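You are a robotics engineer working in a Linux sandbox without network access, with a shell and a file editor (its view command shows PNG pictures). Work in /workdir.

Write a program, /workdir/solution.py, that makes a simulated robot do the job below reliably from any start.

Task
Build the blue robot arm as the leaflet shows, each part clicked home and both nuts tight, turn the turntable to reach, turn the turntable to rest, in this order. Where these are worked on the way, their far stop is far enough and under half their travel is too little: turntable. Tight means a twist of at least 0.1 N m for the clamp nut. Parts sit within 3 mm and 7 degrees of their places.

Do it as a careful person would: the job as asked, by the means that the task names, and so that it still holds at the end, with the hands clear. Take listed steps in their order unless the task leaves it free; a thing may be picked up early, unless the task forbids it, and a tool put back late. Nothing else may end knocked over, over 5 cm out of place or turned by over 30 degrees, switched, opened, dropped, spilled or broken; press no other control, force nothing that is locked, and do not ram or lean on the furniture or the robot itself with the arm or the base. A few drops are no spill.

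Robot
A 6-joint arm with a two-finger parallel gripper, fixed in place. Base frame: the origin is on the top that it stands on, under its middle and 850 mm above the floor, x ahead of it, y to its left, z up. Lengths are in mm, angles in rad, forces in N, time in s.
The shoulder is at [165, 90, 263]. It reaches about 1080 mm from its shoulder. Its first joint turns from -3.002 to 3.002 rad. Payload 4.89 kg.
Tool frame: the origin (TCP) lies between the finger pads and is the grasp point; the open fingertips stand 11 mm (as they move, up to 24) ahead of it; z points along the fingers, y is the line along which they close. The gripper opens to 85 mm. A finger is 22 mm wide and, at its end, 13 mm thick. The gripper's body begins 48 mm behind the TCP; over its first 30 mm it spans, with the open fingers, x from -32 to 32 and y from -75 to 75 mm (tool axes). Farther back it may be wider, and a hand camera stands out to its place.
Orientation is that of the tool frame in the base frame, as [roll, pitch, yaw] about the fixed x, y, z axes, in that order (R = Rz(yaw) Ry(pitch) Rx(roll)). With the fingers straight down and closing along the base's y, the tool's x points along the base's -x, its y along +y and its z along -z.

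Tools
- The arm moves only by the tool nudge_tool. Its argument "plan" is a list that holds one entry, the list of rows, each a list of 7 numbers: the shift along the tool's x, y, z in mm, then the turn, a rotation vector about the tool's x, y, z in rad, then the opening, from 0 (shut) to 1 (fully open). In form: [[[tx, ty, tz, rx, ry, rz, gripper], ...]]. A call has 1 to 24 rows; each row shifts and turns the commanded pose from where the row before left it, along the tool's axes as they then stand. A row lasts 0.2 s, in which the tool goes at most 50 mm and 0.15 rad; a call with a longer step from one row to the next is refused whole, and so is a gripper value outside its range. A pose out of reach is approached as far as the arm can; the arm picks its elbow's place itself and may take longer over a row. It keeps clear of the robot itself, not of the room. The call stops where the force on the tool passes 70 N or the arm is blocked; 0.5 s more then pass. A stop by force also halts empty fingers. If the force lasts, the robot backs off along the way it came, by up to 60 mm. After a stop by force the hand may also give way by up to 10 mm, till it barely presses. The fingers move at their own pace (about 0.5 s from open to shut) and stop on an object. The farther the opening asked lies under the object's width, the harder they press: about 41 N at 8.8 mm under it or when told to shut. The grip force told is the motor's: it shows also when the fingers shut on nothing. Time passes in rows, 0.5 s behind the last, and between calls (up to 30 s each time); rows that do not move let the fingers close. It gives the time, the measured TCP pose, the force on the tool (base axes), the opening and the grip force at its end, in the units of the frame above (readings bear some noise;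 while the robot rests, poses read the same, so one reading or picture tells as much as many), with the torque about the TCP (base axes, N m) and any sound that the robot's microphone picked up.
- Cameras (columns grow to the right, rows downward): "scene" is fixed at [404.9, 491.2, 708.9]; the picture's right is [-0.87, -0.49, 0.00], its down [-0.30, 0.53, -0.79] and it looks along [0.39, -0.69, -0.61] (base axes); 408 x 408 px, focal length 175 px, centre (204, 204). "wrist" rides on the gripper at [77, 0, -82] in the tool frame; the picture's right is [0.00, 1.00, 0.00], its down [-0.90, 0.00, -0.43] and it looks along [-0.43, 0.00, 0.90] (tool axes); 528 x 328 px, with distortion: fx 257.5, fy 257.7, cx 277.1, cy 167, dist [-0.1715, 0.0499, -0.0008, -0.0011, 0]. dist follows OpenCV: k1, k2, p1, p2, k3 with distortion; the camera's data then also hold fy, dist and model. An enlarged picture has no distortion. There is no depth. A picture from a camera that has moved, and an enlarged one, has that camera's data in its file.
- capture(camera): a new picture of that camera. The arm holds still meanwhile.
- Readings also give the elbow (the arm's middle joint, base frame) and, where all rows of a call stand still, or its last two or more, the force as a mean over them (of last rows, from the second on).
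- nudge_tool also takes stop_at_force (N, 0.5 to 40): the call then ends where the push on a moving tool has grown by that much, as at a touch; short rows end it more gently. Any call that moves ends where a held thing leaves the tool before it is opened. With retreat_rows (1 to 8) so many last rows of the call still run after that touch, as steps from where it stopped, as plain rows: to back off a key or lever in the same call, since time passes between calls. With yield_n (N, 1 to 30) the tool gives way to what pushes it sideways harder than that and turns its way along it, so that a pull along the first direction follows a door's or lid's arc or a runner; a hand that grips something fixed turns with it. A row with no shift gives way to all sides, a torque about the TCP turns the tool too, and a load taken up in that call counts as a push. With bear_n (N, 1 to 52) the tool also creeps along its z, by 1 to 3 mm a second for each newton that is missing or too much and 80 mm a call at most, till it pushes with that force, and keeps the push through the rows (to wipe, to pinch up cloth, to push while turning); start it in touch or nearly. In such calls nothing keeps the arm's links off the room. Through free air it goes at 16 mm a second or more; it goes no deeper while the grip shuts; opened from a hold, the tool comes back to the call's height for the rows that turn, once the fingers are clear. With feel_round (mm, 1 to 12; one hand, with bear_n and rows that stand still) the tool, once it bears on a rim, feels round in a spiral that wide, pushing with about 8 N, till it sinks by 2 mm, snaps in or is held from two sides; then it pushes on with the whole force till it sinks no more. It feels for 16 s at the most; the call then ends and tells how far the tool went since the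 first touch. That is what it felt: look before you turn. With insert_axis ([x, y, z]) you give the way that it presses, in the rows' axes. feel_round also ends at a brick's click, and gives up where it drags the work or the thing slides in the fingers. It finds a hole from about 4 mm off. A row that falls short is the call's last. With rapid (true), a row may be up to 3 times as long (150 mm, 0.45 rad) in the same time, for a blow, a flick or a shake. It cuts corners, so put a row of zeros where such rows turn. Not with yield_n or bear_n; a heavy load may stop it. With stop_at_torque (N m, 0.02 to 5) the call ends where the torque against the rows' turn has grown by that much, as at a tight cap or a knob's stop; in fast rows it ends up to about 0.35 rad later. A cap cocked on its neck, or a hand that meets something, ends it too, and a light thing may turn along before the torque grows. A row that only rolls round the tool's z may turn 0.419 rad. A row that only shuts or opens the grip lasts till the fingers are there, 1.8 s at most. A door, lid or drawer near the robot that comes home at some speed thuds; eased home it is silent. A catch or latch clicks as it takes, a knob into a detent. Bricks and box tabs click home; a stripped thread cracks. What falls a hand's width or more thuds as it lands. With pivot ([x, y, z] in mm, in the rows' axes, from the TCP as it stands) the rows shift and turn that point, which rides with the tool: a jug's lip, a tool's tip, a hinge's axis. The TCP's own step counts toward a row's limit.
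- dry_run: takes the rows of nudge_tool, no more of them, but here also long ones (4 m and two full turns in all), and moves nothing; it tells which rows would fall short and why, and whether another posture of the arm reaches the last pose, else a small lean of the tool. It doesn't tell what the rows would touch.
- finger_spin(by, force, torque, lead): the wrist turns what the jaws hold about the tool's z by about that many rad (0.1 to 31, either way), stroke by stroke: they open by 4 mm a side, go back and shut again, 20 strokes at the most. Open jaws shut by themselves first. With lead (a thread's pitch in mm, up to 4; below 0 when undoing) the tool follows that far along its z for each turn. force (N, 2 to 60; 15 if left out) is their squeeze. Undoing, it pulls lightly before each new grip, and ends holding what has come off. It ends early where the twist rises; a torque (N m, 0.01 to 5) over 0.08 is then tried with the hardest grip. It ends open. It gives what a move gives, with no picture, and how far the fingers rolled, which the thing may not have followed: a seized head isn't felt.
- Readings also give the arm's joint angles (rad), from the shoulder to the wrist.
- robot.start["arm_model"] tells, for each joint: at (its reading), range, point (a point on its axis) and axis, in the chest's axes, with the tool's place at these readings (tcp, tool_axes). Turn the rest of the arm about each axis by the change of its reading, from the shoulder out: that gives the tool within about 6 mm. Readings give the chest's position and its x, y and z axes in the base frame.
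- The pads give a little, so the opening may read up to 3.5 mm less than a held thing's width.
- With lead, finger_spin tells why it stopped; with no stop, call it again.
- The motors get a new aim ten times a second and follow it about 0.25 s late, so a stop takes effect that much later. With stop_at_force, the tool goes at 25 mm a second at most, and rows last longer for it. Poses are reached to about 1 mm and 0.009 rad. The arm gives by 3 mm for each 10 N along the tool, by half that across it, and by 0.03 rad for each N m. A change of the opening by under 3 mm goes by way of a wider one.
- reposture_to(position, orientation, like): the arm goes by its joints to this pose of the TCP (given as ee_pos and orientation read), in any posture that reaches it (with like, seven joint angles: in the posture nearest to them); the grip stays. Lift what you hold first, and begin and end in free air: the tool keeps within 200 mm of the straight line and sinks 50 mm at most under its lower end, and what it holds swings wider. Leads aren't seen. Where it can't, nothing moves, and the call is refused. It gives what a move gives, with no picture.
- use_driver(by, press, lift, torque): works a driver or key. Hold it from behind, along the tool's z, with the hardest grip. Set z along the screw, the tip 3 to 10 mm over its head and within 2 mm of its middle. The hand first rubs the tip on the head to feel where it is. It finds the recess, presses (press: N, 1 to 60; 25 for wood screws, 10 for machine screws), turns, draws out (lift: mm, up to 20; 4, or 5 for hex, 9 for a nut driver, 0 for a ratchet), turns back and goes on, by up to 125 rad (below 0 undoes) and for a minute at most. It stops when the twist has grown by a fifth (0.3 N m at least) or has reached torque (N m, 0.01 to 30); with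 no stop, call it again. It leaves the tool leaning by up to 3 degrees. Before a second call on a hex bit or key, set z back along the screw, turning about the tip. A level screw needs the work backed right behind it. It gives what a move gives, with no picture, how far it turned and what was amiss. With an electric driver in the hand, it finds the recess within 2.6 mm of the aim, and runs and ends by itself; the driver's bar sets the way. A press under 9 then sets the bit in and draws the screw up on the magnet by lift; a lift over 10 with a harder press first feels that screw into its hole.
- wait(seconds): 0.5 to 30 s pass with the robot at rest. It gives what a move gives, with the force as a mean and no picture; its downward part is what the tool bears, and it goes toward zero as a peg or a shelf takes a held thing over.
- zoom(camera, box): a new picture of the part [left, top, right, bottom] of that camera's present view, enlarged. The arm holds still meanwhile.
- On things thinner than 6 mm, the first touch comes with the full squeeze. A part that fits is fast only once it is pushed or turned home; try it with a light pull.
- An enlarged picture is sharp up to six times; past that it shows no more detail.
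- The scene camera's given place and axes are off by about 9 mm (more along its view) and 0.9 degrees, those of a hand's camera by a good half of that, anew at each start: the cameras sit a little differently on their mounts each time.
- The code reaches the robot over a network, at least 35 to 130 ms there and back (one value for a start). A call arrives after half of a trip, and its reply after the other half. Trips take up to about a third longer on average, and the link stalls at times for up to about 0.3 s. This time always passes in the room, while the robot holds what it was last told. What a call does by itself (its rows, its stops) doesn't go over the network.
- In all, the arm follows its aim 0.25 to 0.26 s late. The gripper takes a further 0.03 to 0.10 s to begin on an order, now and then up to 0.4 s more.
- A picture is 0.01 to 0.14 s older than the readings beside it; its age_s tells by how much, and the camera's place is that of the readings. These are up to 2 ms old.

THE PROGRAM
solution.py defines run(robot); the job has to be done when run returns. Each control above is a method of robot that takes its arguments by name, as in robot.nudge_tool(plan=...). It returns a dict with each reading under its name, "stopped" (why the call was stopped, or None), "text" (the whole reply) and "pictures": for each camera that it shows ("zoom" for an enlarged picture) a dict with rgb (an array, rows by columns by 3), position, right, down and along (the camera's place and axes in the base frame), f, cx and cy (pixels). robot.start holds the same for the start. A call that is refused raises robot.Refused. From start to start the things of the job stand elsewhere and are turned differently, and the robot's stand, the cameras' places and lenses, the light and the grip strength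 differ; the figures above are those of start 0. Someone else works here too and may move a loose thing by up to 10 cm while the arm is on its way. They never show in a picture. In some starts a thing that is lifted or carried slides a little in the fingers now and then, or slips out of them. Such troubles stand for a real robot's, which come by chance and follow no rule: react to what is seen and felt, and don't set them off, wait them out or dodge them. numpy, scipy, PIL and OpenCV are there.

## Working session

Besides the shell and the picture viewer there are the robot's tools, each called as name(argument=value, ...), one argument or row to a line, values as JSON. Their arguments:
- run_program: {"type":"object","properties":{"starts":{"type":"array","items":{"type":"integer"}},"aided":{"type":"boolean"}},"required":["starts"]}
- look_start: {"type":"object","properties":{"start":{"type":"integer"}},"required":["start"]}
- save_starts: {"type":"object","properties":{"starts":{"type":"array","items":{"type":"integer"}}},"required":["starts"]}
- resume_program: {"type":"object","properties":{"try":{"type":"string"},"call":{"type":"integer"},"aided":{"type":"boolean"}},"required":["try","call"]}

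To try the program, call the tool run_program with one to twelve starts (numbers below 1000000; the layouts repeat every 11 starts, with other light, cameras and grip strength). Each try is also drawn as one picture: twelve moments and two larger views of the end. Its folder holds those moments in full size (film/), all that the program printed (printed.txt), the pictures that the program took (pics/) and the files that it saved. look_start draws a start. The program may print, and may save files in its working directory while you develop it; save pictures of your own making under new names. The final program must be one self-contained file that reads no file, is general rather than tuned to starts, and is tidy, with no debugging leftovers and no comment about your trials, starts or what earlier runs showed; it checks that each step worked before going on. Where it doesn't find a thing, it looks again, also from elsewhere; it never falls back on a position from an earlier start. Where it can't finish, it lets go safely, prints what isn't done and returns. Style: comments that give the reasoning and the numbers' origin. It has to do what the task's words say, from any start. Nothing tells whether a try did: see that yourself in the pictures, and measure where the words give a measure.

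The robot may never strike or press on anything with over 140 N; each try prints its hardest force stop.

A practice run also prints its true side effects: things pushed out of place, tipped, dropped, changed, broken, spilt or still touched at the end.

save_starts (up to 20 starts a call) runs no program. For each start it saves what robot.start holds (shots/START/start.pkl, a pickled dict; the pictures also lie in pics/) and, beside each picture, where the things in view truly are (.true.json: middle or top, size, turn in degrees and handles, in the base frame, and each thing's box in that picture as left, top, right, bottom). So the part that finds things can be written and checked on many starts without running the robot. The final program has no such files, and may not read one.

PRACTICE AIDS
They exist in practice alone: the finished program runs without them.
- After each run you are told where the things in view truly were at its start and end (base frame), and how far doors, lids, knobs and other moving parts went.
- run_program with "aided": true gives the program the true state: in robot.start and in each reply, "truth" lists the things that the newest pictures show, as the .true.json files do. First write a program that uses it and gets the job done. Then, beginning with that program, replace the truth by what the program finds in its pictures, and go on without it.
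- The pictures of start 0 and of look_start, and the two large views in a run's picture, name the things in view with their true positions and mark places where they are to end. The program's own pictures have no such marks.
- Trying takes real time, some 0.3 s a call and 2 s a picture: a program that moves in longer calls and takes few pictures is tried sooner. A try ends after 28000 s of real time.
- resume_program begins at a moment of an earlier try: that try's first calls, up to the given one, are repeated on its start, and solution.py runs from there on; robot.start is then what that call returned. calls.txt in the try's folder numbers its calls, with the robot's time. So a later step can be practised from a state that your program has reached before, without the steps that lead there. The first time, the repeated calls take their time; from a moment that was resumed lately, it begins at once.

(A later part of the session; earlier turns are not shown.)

```bash
cd /workdir && cat src/f_bench.py
```

```text
# ---------------------------------------------------------------- the bench

# Shares of a part's edges that the pictures bear out. One that is there shows 0.3 to 0.8, the right part in a wrong
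# attitude up to 0.4, and one that isn't there under 0.1.
PLAIN, SURE, FAIR, FAINT = 0.45, 0.35, 0.22, 0.1
RIGHT, FRONT, BACK = 460, -127, 310       # the bench's edges and the leaflet's foot, from the middle of the parts board


def spot_stand(view, near=None):
    """The base's pose in a view and its share of edges borne out: it is sought at blue patches, or all round near."""
    stand, sketch = SOLIDS["stand"], Sketch(view, 1.5 if near is None else 2)
    turns = [pose(turn=turn * Z) for turn in np.arange(0, 2 * np.pi, 0.06)]
    if near is None:
        poses = [planar(pose(sketch.rays_end(seed, DECK))) @ turn for seed in sketch.blobs("blue", 7000) for turn in turns]
    else:
        poses = [sketch.match(stand, near @ turn, anywhere=True)[0] for turn in turns]
    if not poses:
        return None, 0.0
    T, _ = max((sketch.match(stand, T) for T in poses), key=score_of)
    return fit(stand, T, [view], (6, 3, 1.5), loose=(9, 9, 6, 0.015, 0.015, 0.1))


def likelihood(T):
    """Few parts lie upside down, and many would look much the same if they did."""
    return 1.0 if T[2, 2] > -0.7 else 0.8


def printed(T, views):
    """Only its print tells the battery's top from its bottom. Above 0 if the views show print on the top at this pose,
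    below 0 if they show that face plain, 0 if they don't show it."""
    face = apply(T, np.dstack([*np.meshgrid(np.arange(-18, 16, 0.5), np.arange(-10, 10, 0.5)), np.full((40, 68), 21.7)]))
    shades = [cv2.GaussianBlur(sample(view.rgb, view.project(face)[0])[..., 0], (0, 0), 0.7) + 0.01 for view in views
              if angle(view.camera[:3, 3] - face[20, 34], T[:3, 2]) < 1.3]
    # Closing fills in thin strokes but not shadows. Strokes read under 0.8 of what is round them, a plain face over 0.93.
    return max((0.87 - np.percentile(shade / cv2.morphologyEx(shade, cv2.MORPH_CLOSE, np.ones((7, 7))), 4) for shade in shades), default=0)


class Bench:
    """What is known of the things on the bench."""

    def __init__(self):
        self.base = self.turntable = self.board = None
        self.parts = kit()

    def named(self, name):
        return next(part for part in self.parts if part.name == name)

    def things(self, but=()):
        """(solid, pose) of all that has been found, but for these parts."""
        fixed = [(SOLIDS["base"], self.base), (SOLIDS["turntable"], self.turntable),
                 (SOLIDS["parts board"], self.board), (TESTER, self.board)]
        loose = [(part.solid, part.T) for part in self.parts if part not in but]
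        return [(solid, T) for solid, T in fixed + loose if T is not None]

    def seat_of(self, part):
        carrier = {"base": self.base, "turntable": self.turntable}.get(part.carrier)
        return (self.seat_of(self.named(part.carrier)) if carrier is None else carrier) @ part.seat

    def loose(self):
        return [part for part in self.parts if not part.seated]

    def built(self):
        """The base and the turntable, each with all that sits on it, as two solids."""
        groups = [list(SHAPES["base"]), list(SHAPES["turntable"])]
        for part in self.parts:
            if part.seated:
                on_table = part.carrier != "base"
                T = inv(self.turntable if on_table else self.base) @ self.seat_of(part)
                groups[on_table] += [piece.moved(T) for piece in part.solid.pieces]
        return [Solid(pieces) for pieces in groups]

    def set_stand(self, base, turntable):
        self.base, self.turntable = planar(base), planar(turntable)
        for part in self.parts:
            if part.seated:
                part.T = self.seat_of(part)

    @property
    def turned(self):
        """The turntable's angle from REST."""
        return wrap(heading(self.turntable[:3, 0]) - heading(self.base[:3, 0]))

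    def track(self, views, base, reaches, blockers=()):
        """Follows the turntable, and if asked the base, in new views: neither is fixed, so any push may move them.

        Returns the share of edges borne out; if that is too small, nothing is changed.
        """
        lower, upper = self.built()
        B, T, slack = self.base, self.turntable, reaches[0] / 3
        if base:
            B, support = fit(lower, B, views, reaches, [*blockers, (upper, T)], (slack, slack, 0.02, 2e-4, 2e-4, 0.01 * slack), most=900)
            T = B @ inv(self.base) @ T
        if base != "only":
            T, support = fit(upper, T, views, reaches, [*blockers, (lower, B)], (slack, slack, 0.02, 2e-4, 2e-4, 0.04 * slack), T, 1200)
            B = B if base else shifted(B, T[:3, 3] - B[:3, 3])
        if support > FAIR:
            self.set_stand(B, T)
        return support

    def spot_work(self, view):
        """Finds the base, and the turntable's angle on it, anywhere in a view; tells whether it did."""
        known, B = (self.base, self.turntable), planar(spot_stand(view, self.base)[0])
        sketch, upper = Sketch(view, 2), self.built()[1]
        self.set_stand(B, max((B @ pose(turn=a * Z) for a in np.linspace(0, REACH, 31)), key=lambda T: sketch.match(upper, T)[1]))
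        found = self.track([view], True, WIDELY) > FAIR
        if not found:
            self.set_stand(*known)
        return found

    def in_seat(self, part, views):
        """The share of a part's edges that the views bear out in its seat: 0 if they clearly show it beside or above
        that, and FAIR if they hardly show the place."""
        seat, blockers = self.seat_of(part), self.things(but=[part])
        if sum(len(Edges(part.solid, seat, view, 1, blockers, 400).points) for view in views) < 30:
            return FAIR
        held, support = fit(part.solid, seat, views, (2, 1), blockers, (0.5, 0.5, 0.1, 0.01, 0.01, 0.01))
        free, other = fit(part.solid, seat, views, (5, 2.5, 1), blockers, (2, 2, 3, 0.1, 0.1, 0.1))
        off = gap(free, held, part.solid.centre)[0] > 2.5 or angle(free[:3, 2], Z) > 0.1
        return 0.0 if off and other > max(1.25 * support, 0.9 * SURE) else support

    def to_come(self, part):
        """(solid, pose) of the parts that will sit in the arm by the time that this one goes in, and don't yet."""
        return [(other.solid, self.seat_of(other)) for other in self.parts[:self.parts.index(part)] if not other.seated]

    def ground(self, points, spare=0.0):
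        """The height of what a loose part would lie on at these points, with the raised areas widened by spare."""
        x, y, _ = np.moveaxis(apply(inv(self.base), points), -1, 0)
        height = np.where(np.hypot(x, y) < 47.7 + spare, DECK, PLATE * ((abs(x - 16) < 115.6 + spare) & (abs(y) < 65.8 + spare)))
        if self.board is not None:
            over = np.all(abs(apply(inv(self.board), points)[..., :2]) < np.add(BOARD[:2], spare), -1)
            height = np.maximum(height, BOARD[2] * over)
        return height

    def spot_board(self, views):
        """The parts board, roughly: a rectangle of wood with none round it (the floor is wood too), on a 4 mm grid."""
        grid = np.stack([*np.meshgrid(np.arange(-900, 600, 4), np.arange(-700, 300, 4)), np.full((250, 375), BOARD[2])], -1)
        grid = apply(self.base, grid)
        wood, seen = np.zeros((2,) + grid.shape[:2], np.float32)
        for view in views:
            pixels, depth = view.project(grid)
            shows = view.inside(pixels) & (depth > 0)
            wood += shows * (lookup(view.blurred(1)[1], pixels, COLOURS.index("wood")) - 0.5)
            seen += shows
        offsets, best = np.stack(np.meshgrid(*[np.arange(-280, 281, 4)] * 2), -1), (0.0, None)
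        for a in np.arange(0, np.pi, 0.03):
            beyond = (abs(offsets @ pose(turn=a * Z)[:2, :2]) - BOARD[:2]).max(2)
            inner, rim = beyond < 0, (beyond > 0) & (beyond < 20)
            score = cv2.filter2D(wood / np.maximum(seen, 1), -1, np.float32(inner / inner.sum() - rim / rim.sum()),
                                 borderType=cv2.BORDER_CONSTANT)
            if score.max() > best[0]:
                best = score.max(), planar(pose(grid.reshape(-1, 3)[score.argmax()], (a + heading(self.base[:3, 0])) * Z))
        return best

    def fit_board(self, views):
        """Sets the parts board exactly; its pegs tell which way round it lies."""
        solid = SOLIDS["parts board"]
        T, _ = fit(solid, self.board, views, WIDELY, loose=(20, 20, 0.01, 1e-4, 1e-4, 0.1))
        pegs = Solid(solid.pieces[1:])
        self.board = planar(max((T, T @ pose(turn=np.pi * Z)), key=lambda P: fit(pegs, P, views, (2,), loose=[0.01] * 6)[1]))

    def laid(self, part, R, middle):
        """The pose of a part so turned, lying flat under this point."""
        T = pose(middle, R) @ pose(-part.solid.centre)
        return shifted(T, Z * (self.ground(middle) - apply(T, part.solid.corners)[:, 2].min()))

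    def tipped(self, part, T):
        """The pose that a part sinks into from here: over an edge it tilts till its weight is lowest."""
        skin = part.solid.skin[::2]
        for step in (0.15, 0.06, 0.02, 0.006):
            poses = [about(apply(T, part.weight_at), (a * step, b * step, 0)) @ T
                     for a, b in itertools.product((0, -1, 1, -2, 2), repeat=2)]
            points = np.array([apply(P, skin) for P in poses])
            lifts = (self.ground(points) - points[..., 2]).max(1)
            T = shifted(poses[lifts.argmin()], Z * lifts.min())
        return T

    def guesses(self, part, sketch, seed, rests):
        """The best matches round a seed (with None, anywhere in the sketch), for these attitudes and all headings."""
        def laid_at(pixel, R):
            spot = sketch.rays_end(pixel, 15)
            return self.laid(part, R, sketch.rays_end(pixel, apply(self.laid(part, R, spot), part.solid.centre)[2]))

        found = []
        for rest in rests:
            alike = sum(abs(rest[2] @ S[:3, :3] @ rest[2] - 1) < 0.01 for S in part.symmetries)
            count = int(2 * np.pi * part.solid.reach / 5 / alike) + 1
            for k in range(count):
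                R = pose(turn=Z * 2 * np.pi * k / count / alike)[:3, :3] @ rest
                pixel = seed
                if seed is None:
                    T, _ = sketch.match(part.solid, laid_at(sketch.middle, R), anywhere=True)
                    pixel = sketch.pixels(apply(T, part.solid.centre))
                found.append(sketch.match(part.solid, laid_at(pixel, R)))
        return found

    def measure(self, part, T, views, reaches):
        """Fits a loose part from this pose on; returns its pose and the share of its edges borne out.

        Height and tilt show badly from above, so they are taken from how it must lie, unless the pictures clearly
        tell otherwise (it may lean on another part).
        """
        blockers = self.things(but=[part])
        views = [view for view in views if view.inside(view.project(apply(T, part.solid.centre))[0], -10)]
        free, free_support = fit(part.solid, T, views, reaches, blockers, (8, 8, 4, 0.1, 0.1, 0.2), most=250)
        if free_support < 0.7 * FAIR:
            return free, free_support
        T, support = fit(part.solid, self.tipped(part, free), views, (2, 1.5), blockers, (3, 3, 0.03, 0.002, 0.002, 0.1), most=250)
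        if support < 0.8 * free_support:
            T, support = free, 0.8 * free_support
        if part.threaded and abs(T[2, 2]) < 0.99:         # a round part is reckoned to lie with its y axis level
            T = T @ pose(turn=Z * heading(T[2, :2]))
        return T, support

    def examine(self, part, views):
        """Measures a part in close views. From afar most parts look much the same turned end for end, so that is tried too."""
        guesses = [part.T]
        if gap(part.T, self.seat_of(part))[0] < 1:        # it may stick part way in its seat, and lean by its play there
            leans = [0 * X] + [0.1 * level(k * np.pi / 3) for k in range(6)]
            guesses = [raised(part.T @ pose(turn=lean), height) for height in range(0, part.depth, 5) for lean in leans]
        T, support = max((self.measure(part, guess, views, (5, 2.5, 1.5)) for guess in guesses), key=score_of)
        best = T, support * likelihood(T)
        for axis in (X, Y, Z):
            turn = about(part.solid.centre, np.pi * axis)
            if support > 0.7 * FAIR and not any(np.allclose(turn[:3, :3], S[:3, :3]) for S in part.symmetries):
                twin, share = self.measure(part, self.tipped(part, T @ turn), views, (4, 2, 1.5))
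                best = max(best, (twin, 0.97 * share * likelihood(twin)), key=score_of)
        T, support = best
        if part.name == "battery pack":
            T = max(T, T @ about(part.solid.centre, np.pi * X), key=lambda P: printed(P, views) + 0.01 * P[:3, 2] @ part.T[:3, 2])
        return T, support / likelihood(best[0])

    def judge(self, part, guesses, views):
        """Fits the best few distinct guesses to all views; returns the best pose and its share of edges borne out."""
        tried, best = [], (None, 0.0)
        for T, score in sorted(guesses, key=score_of, reverse=True):
            if len(tried) == 6 or (tried and score < (0.85 if best[1] > SURE else 0.65) * tried[0][0]):
                break
            if (any(np.all(np.less(gap(T, other, part.solid.centre), (12, 0.4))) for _, other in tried)
                    or any(np.linalg.norm(apply(T, part.solid.centre) - spot) < 15 for spot in part.not_at)):
                continue
            tried.append((score, T))
            tipped = self.tipped(part, T)
            for start in [T, tipped] if max(gap(T, tipped, part.solid.centre) / np.array([1.5, 0.04])) > 1 else [T]:
                P, support = self.measure(part, start, views, (6, 3, 1.5))
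                support *= likelihood(P)
                points = apply(P, part.solid.skin[::5])
                if support > best[1] and self.on_top(points.mean(0)) and not self.taken(points, part):
                    best = P, support
        return best

    def on_top(self, point):
        """Whether a point is over the free bench: the lines of the floor and of the leaflet may look like a part."""
        x, y, _ = apply(inv(self.board), point)
        return x < RIGHT + 10 and FRONT - 10 < y < BACK - 10

    def taken(self, points, part):
        """Whether a good share of these points lies inside other things."""
        inside = points[:, 2] < self.ground(points) - 3
        for other in self.parts:
            if other.T is not None and other is not part and np.linalg.norm(other.middle - points.mean(0)) < 140:
                inside |= other.solid.distance(apply(inv(other.T), points)) < 0.5
        return inside.mean() > 0.12

    def seeds(self, part, sketches):
        """(sketch, seed) pairs on patches of the part's colour; of seeds at one spot, that nearest to a picture's middle."""
        area = np.prod(np.sort(part.solid.high - part.solid.low)[1:]) * 0.6
        found = [(sketch, seed) for sketch in sketches for seed in sketch.blobs(part.colour, area)]
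        others = [other for other in self.parts if other.T is not None and other is not part]
        kept, spots = [], []
        for sketch, seed in sorted(found, key=lambda entry: np.linalg.norm(entry[1] - entry[0].middle)):
            spot = sketch.rays_end(seed, 15)
            if (all(np.linalg.norm(spot - other) > 14 for other in spots)
                    and all(other.solid.distance(apply(inv(other.T), [spot]))[0] > 4 for other in others)):
                kept.append((sketch, seed))
                spots.append(spot)
        return kept

    def search(self, parts, views, enough=SURE):
        """Looks for these parts in the views, till enough of their edges are borne out: the large ones first, and
        first as they usually lie and by their colour."""
        sketches = [Sketch(view, 1.0) for view in views]
        best = {part: 0.0 for part in parts}
        for usual, by_colour in ((True, True), (True, False), (False, True), (False, False)):
            for part in sorted(parts, key=lambda part: -part.solid.reach):
                if best[part] >= enough or (by_colour and part.colour == "white"):
                    continue
                rests = [R for k, R in enumerate(part.rests) if usual == (k == 0 or R[2, 2] > 0.95)]
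                seeds = self.seeds(part, sketches) if by_colour else [(sketch, None) for sketch in sketches]
                guesses = [guess for sketch, seed in seeds for guess in self.guesses(part, sketch, seed, rests)]
                T, support = self.judge(part, guesses, views)
                if support > max(best[part] * 1.1, FAIR):
                    part.T, best[part] = T, support
        return best
```

```bash
cd /workdir && sed -n 1,290p src/g_plan.py
```

```text
# ---------------------------------------------------------------- planning
# Choices are made by cost: 1 is a slight drawback, such as a hand that leans by 45 degrees; infinity can't be done.

ROOM, TIGHT = 12.0, 7.0       # how much wider than a part the fingers open; the lesser where things are close
APPROACH = 30.0               # the hand comes to a grip, and leaves it, along its own axis over this far
LIFT = 35.0                   # a part that has been gripped is lifted straight up by this
HOVER = 12.0                  # a part is brought this far over the mouth of its seat
AGAIN = 5.0                   # the cost of putting a part down to take it anew
STEEPEST = 1.15               # the most that the hand leans at a part on the bench: then its body is about to touch
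LOW = 70.0                    # the height to go across at: loose parts stand up to 50 mm high, and someone may move them
LINK = 62.0                   # the radius of the wrist's housings, with some to spare
SLACK = 3.0                   # a pose chosen at one of the arm's limits is reached a little off it, so ways may pass them by this


@functools.lru_cache(None)
def swept(width, room=0.0, travel=0.0):
    """The boxes that the hand fills while it opens by room and draws back by travel."""
    shut, opened = hand_boxes(width), hand_boxes(min(FULL, width + room))
    boxes = np.stack([np.minimum(shut[:, 0], opened[:, 0]) - travel * Z, np.maximum(shut[:, 1], opened[:, 1])], 1)
    boxes[4:] += [[-2], [2]]      # only the fingers' ends are known exactly
    return boxes


def box_corners(boxes):
    return boxes[:, list(itertools.product((0, 1), repeat=3)), (0, 1, 2)].reshape(-1, 3)


def nearest(points, boxes):
    """The least distance from points to boxes, up to 20 mm."""
    points = points[np.all((points > boxes[:, 0].min(0) - 20) & (points < boxes[:, 1].max(0) + 20), axis=1)].astype(np.float32)
    low, high = boxes.astype(np.float32).transpose(1, 2, 0)[..., None]
    outside = np.maximum(np.maximum(low - points.T[:, None], points.T[:, None] - high), 0)
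    return np.sqrt(np.square(outside).sum(0).min(initial=400))


def crowding(clearance):
    """The cost of passing this near to something: poses are reached to about 1 mm, and things are seen to 0.5."""
    return np.inf if clearance < 1.5 else 0.15 * max(0.0, 5 - clearance) ** 2


def over_ground(height):
    """The clearance that a height counts as: the ground is known well, and a light touch on it does no harm."""
    return height + 2.3 if height > 1.2 else 0.0


def cheapest(bounds, extra):
    """The index for which bounds[index] + extra(*index) is least, and that sum; extra is dear and never below 0."""
    best, least = None, np.inf
    for flat in np.argsort(bounds, axis=None):
        index = np.unravel_index(flat, bounds.shape)
        if bounds[index] >= least:
            break
        total = bounds[index] + extra(*index)
        if total < least:
            best, least = index, total
    return best, least


def within_reach(T):
    """This tool pose, leaned out or in no more than the arm needs to reach it."""
    sideways = cross(unit((T[:3, 3] - FIRST_AXIS) * (1, 1, 0)), Z)
    for lean in sorted(np.arange(-0.8, 0.81, 0.1), key=abs):
        leaned = tool_pose(T[:3, 3], apply(pose(turn=lean * sideways), T[:3, 2]), np.clip(roll_of(T), 0.001 - ROLL, ROLL - 0.001))
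        if links(leaned) is not None:
            return leaned
    return T


def overhead(T):
    """A tool pose over this one and above all the work, which stands up to 265 mm high."""
    return within_reach(raised(T, 380 - T[2, 3]))


class Space:
    """The free room over the bench, with these parts left out and more (solid, pose) pairs put in.

    Things are taken as points on their skins: all of them within 100 mm of near, a few of them elsewhere.
    """

    def __init__(self, bench, but=(), near=None, more=()):
        self.bench, self.things = bench, bench.things(but) + list(more)
        points = np.vstack([apply(T, solid.skin) for solid, T in self.things])
        points = points[points[:, 2] > bench.ground(points) + 0.5]
        self.points = self.few = points[np.unique(np.floor(points / 6) @ (1, 1e3, 1e6), return_index=True)[1]]
        if near is not None:
            self.points = np.vstack([self.few, points[np.linalg.norm(points - near, axis=1) < 100]])
        self.tall = self.few[self.few[:, 2] > 45]

    def off_furniture(self, points, radius=0.0):
        """The leaflet leans on its stand right behind the base, before a cabinet: all stays in front of both."""
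        _, y, z = apply(inv(self.bench.base), points).T
        return np.all((y + 1.2 * radius < np.minimum(75 + 0.7 * z, 260)) | (z - radius > 450))

    def arm_fits(self, T, slack=0.0):
        points, radius = links(T, slack), LINK - slack
        if points is None:
            return False
        points = np.vstack([points, (points[1:] + points[:-1]) / 2])
        return (points[:, 2].min() > radius + 15 and self.off_furniture(points, radius)
                and np.square(self.tall[:, None] - points).sum(2).min(initial=np.inf) > radius ** 2)

    def room_round(self, T, boxes):
        """How far boxes at this pose stay from everything."""
        corners = apply(T, box_corners(boxes))
        over = over_ground((corners[:, 2] - self.bench.ground(corners, spare=2)).min())
        return min(over, nearest(apply(inv(T), self.points), boxes)) if over and self.off_furniture(corners) else 0.0

    def clearance(self, T, boxes):
        """How far the hand, given as boxes, stays from everything at this tool pose (0 where the arm can't be so)."""
        room = self.room_round(T, boxes)
        return room if room and self.arm_fits(T) else 0.0

    def grip_cost(self, T, width, room, lift):
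        """The cost of being at this grip with the fingers open, and of rising from it by lift with them shut."""
        if links(T) is None or links(drawn_back(T, APPROACH)) is None or links(raised(T, lift)) is None:
            return np.inf
        cost = crowding(self.clearance(T, swept(width, room, APPROACH)))
        for height in (0.3 * lift, lift):
            if cost < np.inf and self.clearance(raised(T, height), swept(width)) < 2:
                return np.inf
        return cost + 0.03 * roll_of(T) ** 2

    def spots(self, part):
        """Points on the parts board to put a part down at: the emptiest first, and those in easy reach."""
        spots = apply(self.bench.board, [(x, y, BOARD[2]) for x in range(-200, 201, 20) for y in range(-60, 61, 20)])
        free = np.array([np.linalg.norm((self.few - spot)[:, :2], axis=1).min() for spot in spots])
        far = np.linalg.norm((spots - FIRST_AXIS)[:, :2], axis=1)
        inside = (BOARD[:2] - abs(apply(inv(self.bench.board), spots)[:, :2])).min(1)
        return spots[np.argsort((np.maximum(0, part.solid.reach + 45 - free) / 20) ** 2 + ((far - 630) / 200) ** 2
                                + (np.maximum(0, part.solid.reach + 25 - inside) / 20) ** 2)]

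    def stance(self, target, distance, rolls, acrosses, unlike=None, aside=0.3):
        """A free tool pose from which the camera sees target, at this distance and one of these rolls and angles
        across the picture. Where there is a choice it looks from 30 degrees off plumb, and unlike another sight line."""
        leans = [np.zeros(3)] + [np.tan(lean) * level(k * np.pi / 4) for lean in (0.15, 0.3, 0.45, 0.6, 0.8) for k in range(8)]
        poses, costs = [], []
        for lean, roll in itertools.product(leans, rolls):
            R = tool_pose(target, -Z - lean, roll)[:3, :3]
            for across in acrosses:
                ray = R @ unit([-np.tan(aside), np.tan(across), 1])
                poses.append(pose(target - distance * ray - R @ CAMERA[:3, 3], R))
                costs.append(4 * lean @ lean + 0.2 * abs(roll) + (len(acrosses) > 1) * ((angle(ray, -Z) - 0.55) / 0.25) ** 2
                             + (0 if unlike is None else (max(0, 0.9 - angle(ray, unlike)) / 0.2) ** 2))
        blockers = [(solid, T) for solid, T in self.things if apply(T, solid.corners)[:, 2].max() > target[2] + 60]
        spots = target + 20 * np.array([Z, X + Z, Y + Z, Z - X, Z - Y])

        def hindrance(k):
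            if self.clearance(poses[k], swept(FULL)) < 18:
                return np.inf
            return 2.0 * hidden(spots, apply(poses[k], CAMERA[:3, 3]), blockers).sum()

        best, _ = cheapest(np.array(costs), hindrance)
        return None if best is None else poses[best[0]]


class Course:
    """Finds ways through a space for the hand and what it holds, given as (pose in the tool's frame, boxes) pairs."""

    def __init__(self, space, bodies):
        self.space, self.bench, self.bodies = space, space.bench, bodies

    def room(self, T):
        return min(self.space.room_round(T @ H, boxes) for H, boxes in self.bodies) if self.space.arm_fits(T, SLACK) else 0.0

    def lowest(self, T):
        return min(apply(T @ H, box_corners(boxes))[:, 2].min() for H, boxes in self.bodies)

    def checker(self, ends, margin):
        """A test of whether a way through some poses keeps this margin, but for near its ends, which may not do so."""
        ends = [(T[:3, 3], 0.7 * self.room(T)) for T in ends]

        def wanted(T):
            return min([margin] + [own + 0.01 * margin * np.linalg.norm(T[:3, 3] - end) for end, own in ends])

        return lambda *stops: all(links(T, SLACK) is not None and self.room(T) >= wanted(T)
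                                  for A, B in zip(stops, stops[1:]) for T in between(A, B, 25, 0.15))

    def way(self, start, goal):
        """Poses to go by from start to goal, or None. They keep 15 mm off everything if they can, else 7; and only to
        get out of a tight place, 3."""
        def legs():
            for margin in (15, 7):
                for first in filter(None, (self.low_leg(start, goal, margin), [start])):
                    yield first, self.route(first[-1], goal, margin)
            yield self.route(start, overhead(start), 3), self.route(overhead(start), goal, 7)

        stops = next((first + rest for first, rest in legs() if first and rest), None)
        return stops and [Q for P, Q in zip([start] + stops, stops) if max(gap(P, Q)) > 0.01]

    def lift_off(self, start):
        """Poses to lift a part by. The board lies only 4 cm from the bench's edge, so a part from near there is drawn
        in over the board at once, till it is 6 cm from the edge, and no higher than it has to be."""
        (_, (H, boxes)), board = self.bodies, self.bench.board
        far = FRONT + 60 - apply(inv(board) @ start @ H, box_corners(boxes))[:, 1].min()
        for height in (18, LIFT, 52, LOW) if far > 10 else ():
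            track = [shifted(start, height * Z + way * board[:3, 1]) for way in np.linspace(0, far, int(far / 10) + 2)]
            top = raised(track[-1], max(0, LIFT - height))
            if all(self.room(T) > 4 for T in track + [top]):
                return [track[0], track[-1], top]
        return [raised(start, LIFT)]

    def low_leg(self, start, goal, margin):
        """The first stretch for a part that has been lifted. One that slips bounces about as far as it falls: so it
        goes straight away from the bench's edge, and as low as it can."""
        if len(self.bodies) == 1 or self.lowest(start) > LOW - 10 or gap(start, goal)[0] < 40:
            return []

        def inward(T):
            return apply(inv(self.bench.board), T[:3, 3])[1]

        inner = shifted(start, max(0, min(50, inward(goal)) - inward(start)) * self.bench.board[:3, 1])
        track = [start, inner] + list(itertools.takewhile(lambda T: inward(T) < 110, between(inner, goal, 70, 0.6)))
        clear, best = self.checker([start], margin), []
        all_seen = all(part.T is not None for part in self.bench.parts)
        for height in np.linspace(max(self.lowest(start), LIFT), LOW, 4) if all_seen else [LOW]:
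            leg = [start]
            for T in track:
                T = within_reach(raised(T, height - self.lowest(T)))
                if self.room(T) <= margin or not clear(leg[-1], T):
                    break
                leg.append(T)
            best = max(best, leg[1:], key=len)
        return best

    def route(self, start, goal, margin):
        """A way that keeps this margin: up, across at a safe height and down."""
        clear = self.checker([start, goal], margin)
        hang = max(T[2, 3] - self.lowest(T) for T in (start, goal))
        low = LOW + hang
        if (min(start[2, 3], goal[2, 3]) > low or gap(start, goal)[0] < 40) and clear(start, goal):
            return [goal]
        detour = apply(self.bench.base, (-200, -240, 0))
        for height in sorted({low, max(low, start[2, 3], goal[2, 3]), max(low, 200), 290 + hang}):
            for up, down in itertools.product(*(itertools.islice(self.exits(T, height, clear), 3) for T in (start, goal))):
                A, B = up[-1], down[-1]
                middle = within_reach(tool_pose(detour + height * Z, A[:3, 2] + B[:3, 2] - Z, (roll_of(A) + roll_of(B)) / 2))
                for via in ([], [middle]):
                    if clear(A, *via, B):
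                        return up + via + down[::-1] + [goal]
        return None

    def exits(self, T, height, clear):
        """Ways from a pose up to this height: straight, or first out from under whatever is over it. Where a lift has
        led into a nook, they begin from where the hand came in."""
        front, inward = -self.bench.base[:3, 1], unit((FIRST_AXIS - T[:3, 3]) * (1, 1, 0))
        sideways = [30 * Z + way for way in (40 * front, 100 * front, 200 * front, 100 * inward, -100 * inward)]
        for first, away in itertools.product((T, drawn_back(raised(T, -LIFT), APPROACH)), [0 * Z, -80 * T[:3, 2]] + sideways):
            out = within_reach(shifted(first, away))
            top = within_reach(raised(out, max(0, height - out[2, 3])))
            if clear(T, first, out, top):
                yield [first, out, top]


class Grasps:
    """The ways to hold a part: tool poses in its frame, with their widths and what speaks against them."""

    def __init__(self, part):
        self.part, rows = part, []
        for *spans, axis, turn in (grip + (0.0,) * (5 - len(grip)) for grip in part.grips):
            R, spans = pose(turn=turn * Z)[:3, :3], np.array(spans, float)
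            lines = [[spans[k].mean()] if k == axis else np.arange(spans[k, 0] + 0.25, spans[k, 1], 0.5) for k in range(3)]
            face = np.array(list(itertools.product(*lines))) @ R.T
            close, width = R[:, axis], round(np.ptp(spans[axis]), 1)
            for slope in np.arange(24) * np.pi / 12:
                ahead = R @ (np.cos(slope) * np.roll(X, axis + 1) + np.sin(slope) * np.roll(X, axis + 2))
                rows += self.across_face(face, close, ahead, width)
        self.G, self.width, self.hold, self.push = (np.array(column) for column in zip(*rows))
        self.own_cost = functools.lru_cache(None)(self.own_cost)
        self.failures = np.zeros(len(rows))

    def across_face(self, face, close, ahead, width):
        """The grasps on a face (given as points half a mm apart) with the fingers pointing along ahead."""
        side, centre, rows = cross(close, ahead), face.mean(0), []
        turns = [axes(ahead, sign * side) for sign in SIDES]
        deep, wide = (face - centre) @ ahead, (face - centre) @ side
        weight = (self.part.weight_at - centre) @ np.column_stack([ahead, side])
        count = max(1, int((wide.max() + 3) / 5))
        for offset in 5.0 * np.arange(-count, count + 1):
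            d, w = deep[abs(wide - offset) < 11], wide[abs(wide - offset) < 11]
            for depth in (4.5, 6, 8, 11, 14):
                tip = d.min() + depth
                sure = 0.25 * np.count_nonzero((abs(w - offset) < 9.5) & (d < tip - 1.5))       # mm2, if it is 1.5 mm off
                if sure < 10 or tip > d.max() + 3.5:
                    continue
                touch = np.array([d[d < tip], w[d < tip]])
                middle = touch.mean(1)
                spread = np.sqrt(touch.var(1).sum())          # friction resists a twist in proportion to this
                hold = ((2.5 / spread) ** 2 + 40 / sure + np.square((weight - middle) / 12 / spread).sum()
                        + ((middle[1] - offset) / 12) ** 2 + (depth / 30) ** 2)
                lever = np.hypot(*(centre + middle[0] * ahead + middle[1] * side)[:2])      # it goes home along its own z axis
```

```bash
cd /workdir && sed -n 291,530p src/g_plan.py
```

```text
                push = (lever / 2.5 / spread) ** 2
                if self.part.threaded and (ahead[2] > -0.999 or offset):
                    push = np.inf                             # the wrist has to spin it about that axis
                rows += [(pose(centre + side * offset + ahead * (tip - fingertip(width)), R), width, hold, push) for R in turns]
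        return rows

    def own_cost(self, g):
        """The cost of the part's other features being in the hand's way."""
        points = apply(inv(self.G[g]), self.part.solid.skin)
        boxes, beside = swept(self.width[g], ROOM, APPROACH), abs(points[:, 1]) > self.width[g] / 2 + 0.7
        return crowding(min(nearest(points[beside], boxes[:4]), nearest(points[::3], boxes[4:])))

    def slant(self, R, steepest):
        """For each of the part's symmetries and each grasp: the cost of the hand's lean if the part is turned so."""
        ups = np.array([R[2, :3] @ S[:3, :3] for S in self.part.symmetries])
        lean = np.arccos(np.clip(-ups @ self.G[:, :3, 2].T, -1, 1))
        return np.where(lean < steepest, (lean / 0.8) ** 2, np.inf)

    def headroom(self, R):
        """For each of the part's symmetries and each grasp: how far the open hand's lowest point is over the part's."""
        ups = np.array([R[2, :3] @ S[:3, :3] for S in self.part.symmetries])
        heights = np.einsum("si,gij->sgj", ups, self.G[:, :3])
        over = heights[..., 3] - (self.part.solid.corners @ ups.T).min(0)[:, None]
        for width in set(self.width):
            over[:, self.width == width] += (heights[:, self.width == width, :3] @ box_corners(swept(width, ROOM)).T).min(2)
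        return over

    def taking(self, R):
        """For each grasp: the cost of using it on the part lying so on an empty, level surface."""
        return (self.slant(R, STEEPEST) + np.vectorize(lambda height: crowding(over_ground(height)))(self.headroom(R))).min(0)

    def leaving(self, R):
        """For each of the part's symmetries and each grasp: the cost of letting it go in this attitude. It has to fall
        a few mm where the hand would meet the ground first."""
        drop = np.maximum(0, 2 - self.headroom(R))
        return self.slant(R, STEEPEST) + np.where(drop < 12, drop / 2, np.inf)

    def releases(self):
        """The ways to put the part down, as (the number of a resting attitude, the attitude that it is let go in, the
        cost for each grasp). Let go on a corner it topples, so it can be turned farther than the hand can lean."""
        part, ways = self.part, []
        for rest, (R, steady) in enumerate(zip(part.rests, part.steadiness)):
            for tilt, k in [(0, 0), *itertools.product((0.3, 0.6, 0.9, 1.15, 1.35), range(8))]:
                tilted, farther = (pose(turn=a * level(k * np.pi / 4))[:3, :3] @ R for a in (tilt, tilt + 0.15))
                if not tilt or (part.falls_to(tilted[2], R) and part.falls_to(farther[2], R)):
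                    fall = np.subtract(*(((part.weight_at - part.solid.corners) @ A[2]).max() for A in (tilted, R)))
                    risk = (0.35 / steady) ** 2 * (1 + fall / 3) + (tilt > 0) + 2 * tilt
                    ways.append((rest, tilted, self.leaving(tilted).min(0) + risk))
        return ways

    def spurn(self, g):
        """Makes a grasp that has failed, and those like it, dearer: by twice as much each time."""
        alike = (self.width == self.width[g]) & (self.G[:, :3, 2] @ self.G[g, :3, 2] > 0.95)
        self.hold = self.hold + 1.5 * alike * 2 ** self.failures
        self.failures += alike


# The grasp's number, the part's pose that it goes with, how much wider the fingers open, whether it leads straight
# to the seat, how far askew it comes, and the cost of the whole way to the seat.
Step = collections.namedtuple("Step", "g T room straight twist cost")


class Planner:
    """Finds how to get a part to its seat: in one go, or by putting it down in between, turned or within better reach."""

    def __init__(self, bench, part, more=(), gone=()):
        self.bench, self.part, self.grasps = bench, part, part.grasps
        self.seat = bench.seat_of(part)
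        self.here, self.there = (Space(bench, [part, *gone], apply(T, part.solid.centre), more) for T in (part.T, self.seat))
        self.seat_slant = self.grasps.slant(self.seat, 1.65)
        self.seat_bound = self.seat_slant.min(0) + self.grasps.push
        self.at_seat = functools.lru_cache(None)(self.at_seat)

    def at_seat(self, g):
        """The seat's pose (of those that look alike) that suits this grasp, and the cost beyond seat_bound."""
        G, width, seats = self.grasps.G[g], self.grasps.width[g], [self.seat @ S for S in self.part.symmetries]
        best, cost = cheapest(self.seat_slant[:, g] - np.nan_to_num(self.seat_slant[:, g].min(), posinf=0),
                              lambda s: self.there.grip_cost(seats[s] @ G, width, TIGHT, self.part.depth + HOVER))
        return (None if best is None else seats[best[0]]), cost

    def at_rest(self, space, T, g):
        """How wide the fingers open for this grasp on the part lying at T, and the cost."""
        G, width = self.grasps.G[g], self.grasps.width[g]
        cost = space.grip_cost(T @ G, width, ROOM, LIFT)
        tight = 0.7 + space.grip_cost(T @ G, width, TIGHT, LIFT) if cost > 0.7 else np.inf
        return (ROOM, cost) if cost <= tight else (TIGHT, tight)

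    def by_parking(self, onward):
        """For each grasp: the cost of putting the part down from it and going on, given that of going on from each rest."""
        return AGAIN + np.min([cost + onward[rest] for rest, _, cost in self.grasps.releases], axis=0)

    def onward(self):
        """For each resting attitude: the cost of the best way on to the seat, and its first grasp."""
        grasps = self.grasps
        takings = [grasps.taking(R) + grasps.hold for R in self.part.rests]
        ways = [cheapest(cost + self.seat_bound,
                         lambda g: np.inf if grasps.own_cost(g) == np.inf else grasps.own_cost(g) + self.at_seat(g)[1])
                for cost in takings]
        for _ in range(2):
            later = self.by_parking([cost for _, cost in ways])
            ways = [min(way, cheapest(cost + later, grasps.own_cost), key=lambda way: way[1]) for way, cost in zip(ways, takings)]
        return [cost for _, cost in ways], [index and index[0] for index, _ in ways]

    def first_step(self, straight=True, twist=0.0):
        """The best way to begin, or None; unless straight is allowed it is one that puts the part down again.

        With a twist the fingers come that much askew, so that they turn the part where it lies as they shut.
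        """
        grasps = self.grasps
        bounds = grasps.slant(self.part.T, STEEPEST) + grasps.hold

        @functools.lru_cache(None)
        def taking(s, g):
            if grasps.own_cost(g) == np.inf:
                return None, None, np.inf
            T = self.part.T @ self.part.symmetries[s]
            T, room, cost = self.twisting(T, g, twist) if twist else (T, *self.at_rest(self.here, T, g))
            return T, room, cost + grasps.own_cost(g)

        best, cost = None, np.inf
        if straight:
            best, cost = cheapest(bounds + self.seat_bound, lambda s, g: taking(s, g)[2] if taking(s, g)[2] == np.inf
                                  else taking(s, g)[2] + self.at_seat(g)[1])
        if cost > AGAIN + 2:
            other, longer = cheapest(bounds + self.by_parking(self.onward[0]), lambda s, g: taking(s, g)[2])
            if longer < cost:
                best, cost, straight = other, longer, False
        return best and Step(best[1], *taking(*best)[:2], straight, twist, cost)

    def twisting(self, T, g, twist):
        """For a grasp that comes askew: the pose into which it turns the part, how wide it opens, and the cost."""
        G, width, skin = self.grasps.G[g], self.grasps.width[g], self.part.solid.skin[::3]
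        turned = about(apply(T @ G, Z * (fingertip(width) - 4)), twist * Z) @ T
        room = round(ROOM + 24 * np.tan(abs(twist)) + width * (1 / np.cos(twist) - 1))
        cost = self.here.grip_cost(turned @ G, width, room, 10) if width + room < FULL else np.inf
        if cost < np.inf:
            points = apply(turned, skin)
            if (nearest(apply(inv(turned @ G) @ T, skin), swept(width + room, 0, APPROACH)) < 2
                    or np.any(points[:, 2] < self.bench.ground(points) - 1.5) or self.bench.taken(points, self.part)
                    or self.at_rest(self.here, turned, g)[1] == np.inf):
                cost = np.inf
        return turned, room, cost

    def shove(self):
        """For a part that cannot be gripped where it lies: a push that takes it to where it can be, or else farthest
        into the open, with the hand's pose and opening at its start. None if there is no such push."""
        bench, part, grasps = self.bench, self.part, self.grasps
        points, weight = apply(part.T, part.solid.skin[::2]), apply(part.T, part.weight_at)

        def astray(point):
            """How far a point is beyond the room between the board's front and the back of the base."""
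            return (abs(apply(inv(bench.board), point)[:2] - (0, 95)) - (305, 170)).max()

        def hemmed(point):
            return np.linalg.norm(point - bench.board[:3, 3]) - 2 * np.linalg.norm(point - bench.base[:3, 3])

        def pushes():
            lesser = []
            for far, k in itertools.product((30, 60, 100, 140), range(16)):
                push = far * level(heading(bench.board[:3, 0]) + k * np.pi / 8)
                if astray(weight + push) > max(0, astray(weight)) or any(
                        np.mean(bench.ground(moved) > moved[:, 2] + 2) > 0.02 or bench.taken(moved, part)
                        for moved in points + np.linspace(push / 6, push, 6)[:, None]):
                    continue
                end, space = bench.tipped(part, shifted(part.T, push)), Space(bench, [part], weight + push)
                _, cost = cheapest(grasps.slant(end, 0.9) + grasps.hold, lambda s, g: np.inf if grasps.own_cost(g) == np.inf
                                   else grasps.own_cost(g) + self.at_rest(space, end @ part.symmetries[s], g)[1])
                if cost < 6:
                    yield push
                elif far < 100 and hemmed(weight + push) < hemmed(weight):
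                    lesser.append(push)
            yield from sorted(lesser, key=lambda push: hemmed(weight + push))

        for push in pushes():
            for width, side in ((0, 0), (70, 1), (70, -1)):
                T = self.behind(points, weight, push, width, side)
                if T is not None and Course(self.here, [(np.eye(4), swept(width))]).route(drawn_back(T, APPROACH), overhead(T), 7):
                    return push, T, width
        return None

    def behind(self, points, weight, push, width, side):
        """A pose from which a fingertip (side 1 or -1; with 0, both) can push through the weight of a thing with these
        points, or None."""
        hand, way, tip = swept(width, 0, APPROACH), unit(push), pose((0, -side * (width / 2 + 6), -fingertip(width)))
        leans = [np.zeros(3)] + [np.tan(lean) * level(heading(way) + k * np.pi / 4) for lean in (0.25, 0.5, 0.8) for k in range(8)]
        heights = np.unique(self.bench.ground(weight + np.linspace(-30 * way, push, 8))) + 2.5
        for lean, height, aside, k in itertools.product(leans, heights, (0, 6, -6), range(4)):
            T = pose(weight + aside * cross(Z, way), axes(lean - Z, level(heading(way) + k * np.pi / 2))) @ tip
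            T = raised(T, height - apply(T, box_corners(hand))[:, 2].min())
            if links(T) is None or self.here.clearance(shifted(T, -10 * way), hand) < 2.5:
                continue
            while nearest(apply(inv(T), points), hand) < 3:
                T = shifted(T, -2 * way)
            touches = nearest(apply(inv(shifted(T, 9 * way + 1.5 * Z)), points), swept(width)[:4]) == 0
            if touches and all(self.here.clearance(shifted(T, step), hand) > 2.5 for step in np.linspace(0 * push, push + 4 * way, 8)):
                return T
        return None

    def parking(self, g, H):
        """Where on the parts board to put down the part, held by grasp g at H in the tool's frame, so that it can be
        taken on from there, even once the whole arm is built: its pose as it is let go, and as it will lie then.
        None if there is no such place."""
        bench, part, grasps = self.bench, self.part, self.grasps
        onward, following = self.onward
        space = Space(bench, [part], more=bench.to_come(part))
        spots, corners = space.spots(part)[:40], part.solid.corners
        turns = [pose(turn=Z * k * np.pi / 6)[:3, :3] for k in range(12)]
        for rest, tilted, costs in sorted(grasps.releases, key=lambda way: way[2][g] + onward[way[0]])[:6]:
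            if costs[g] + onward[rest] == np.inf:
                break
            R, G = part.rests[rest], grasps.G[following[rest]]
            S = part.symmetries[grasps.leaving(tilted)[:, g].argmin()]
            again = min(part.symmetries, key=lambda S: (R[2] @ (S @ G)[:3, :3]) @ Z + abs((R[2] @ (S @ G)[:3, :3]) @ Y))
            foot = corners[(corners @ tilted[2]).argmin()]
            drop = max(0, 2 - ((apply(S @ inv(H), box_corners(swept(grasps.width[g], ROOM))) - foot) @ tilted[2]).min())

            def poses(i, k):
                lying = bench.laid(part, turns[k] @ R, spots[i])
                return pose((*apply(lying, foot)[:2], BOARD[2] + drop), turns[k] @ tilted) @ pose(-foot) @ S, lying

            def trouble(i, k):
                leaving, lying = poses(i, k)
                if (np.any(abs(apply(inv(bench.board) @ lying, corners)[:, :2]) > np.subtract(BOARD[:2], 6))
                        or min(nearest(apply(inv(T), space.few), part.solid.boxes) for T in (leaving, lying)) < 14):
                    return np.inf
                cost = space.grip_cost(leaving @ inv(H), grasps.width[g], ROOM, LIFT)
                return cost if cost == np.inf else cost + self.at_rest(space, lying @ again, following[rest])[1]

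            best, _ = cheapest(np.add.outer(0.3 * np.arange(len(spots)), np.zeros(len(turns))), trouble)
            if best:
                return poses(*best)
        return None
```

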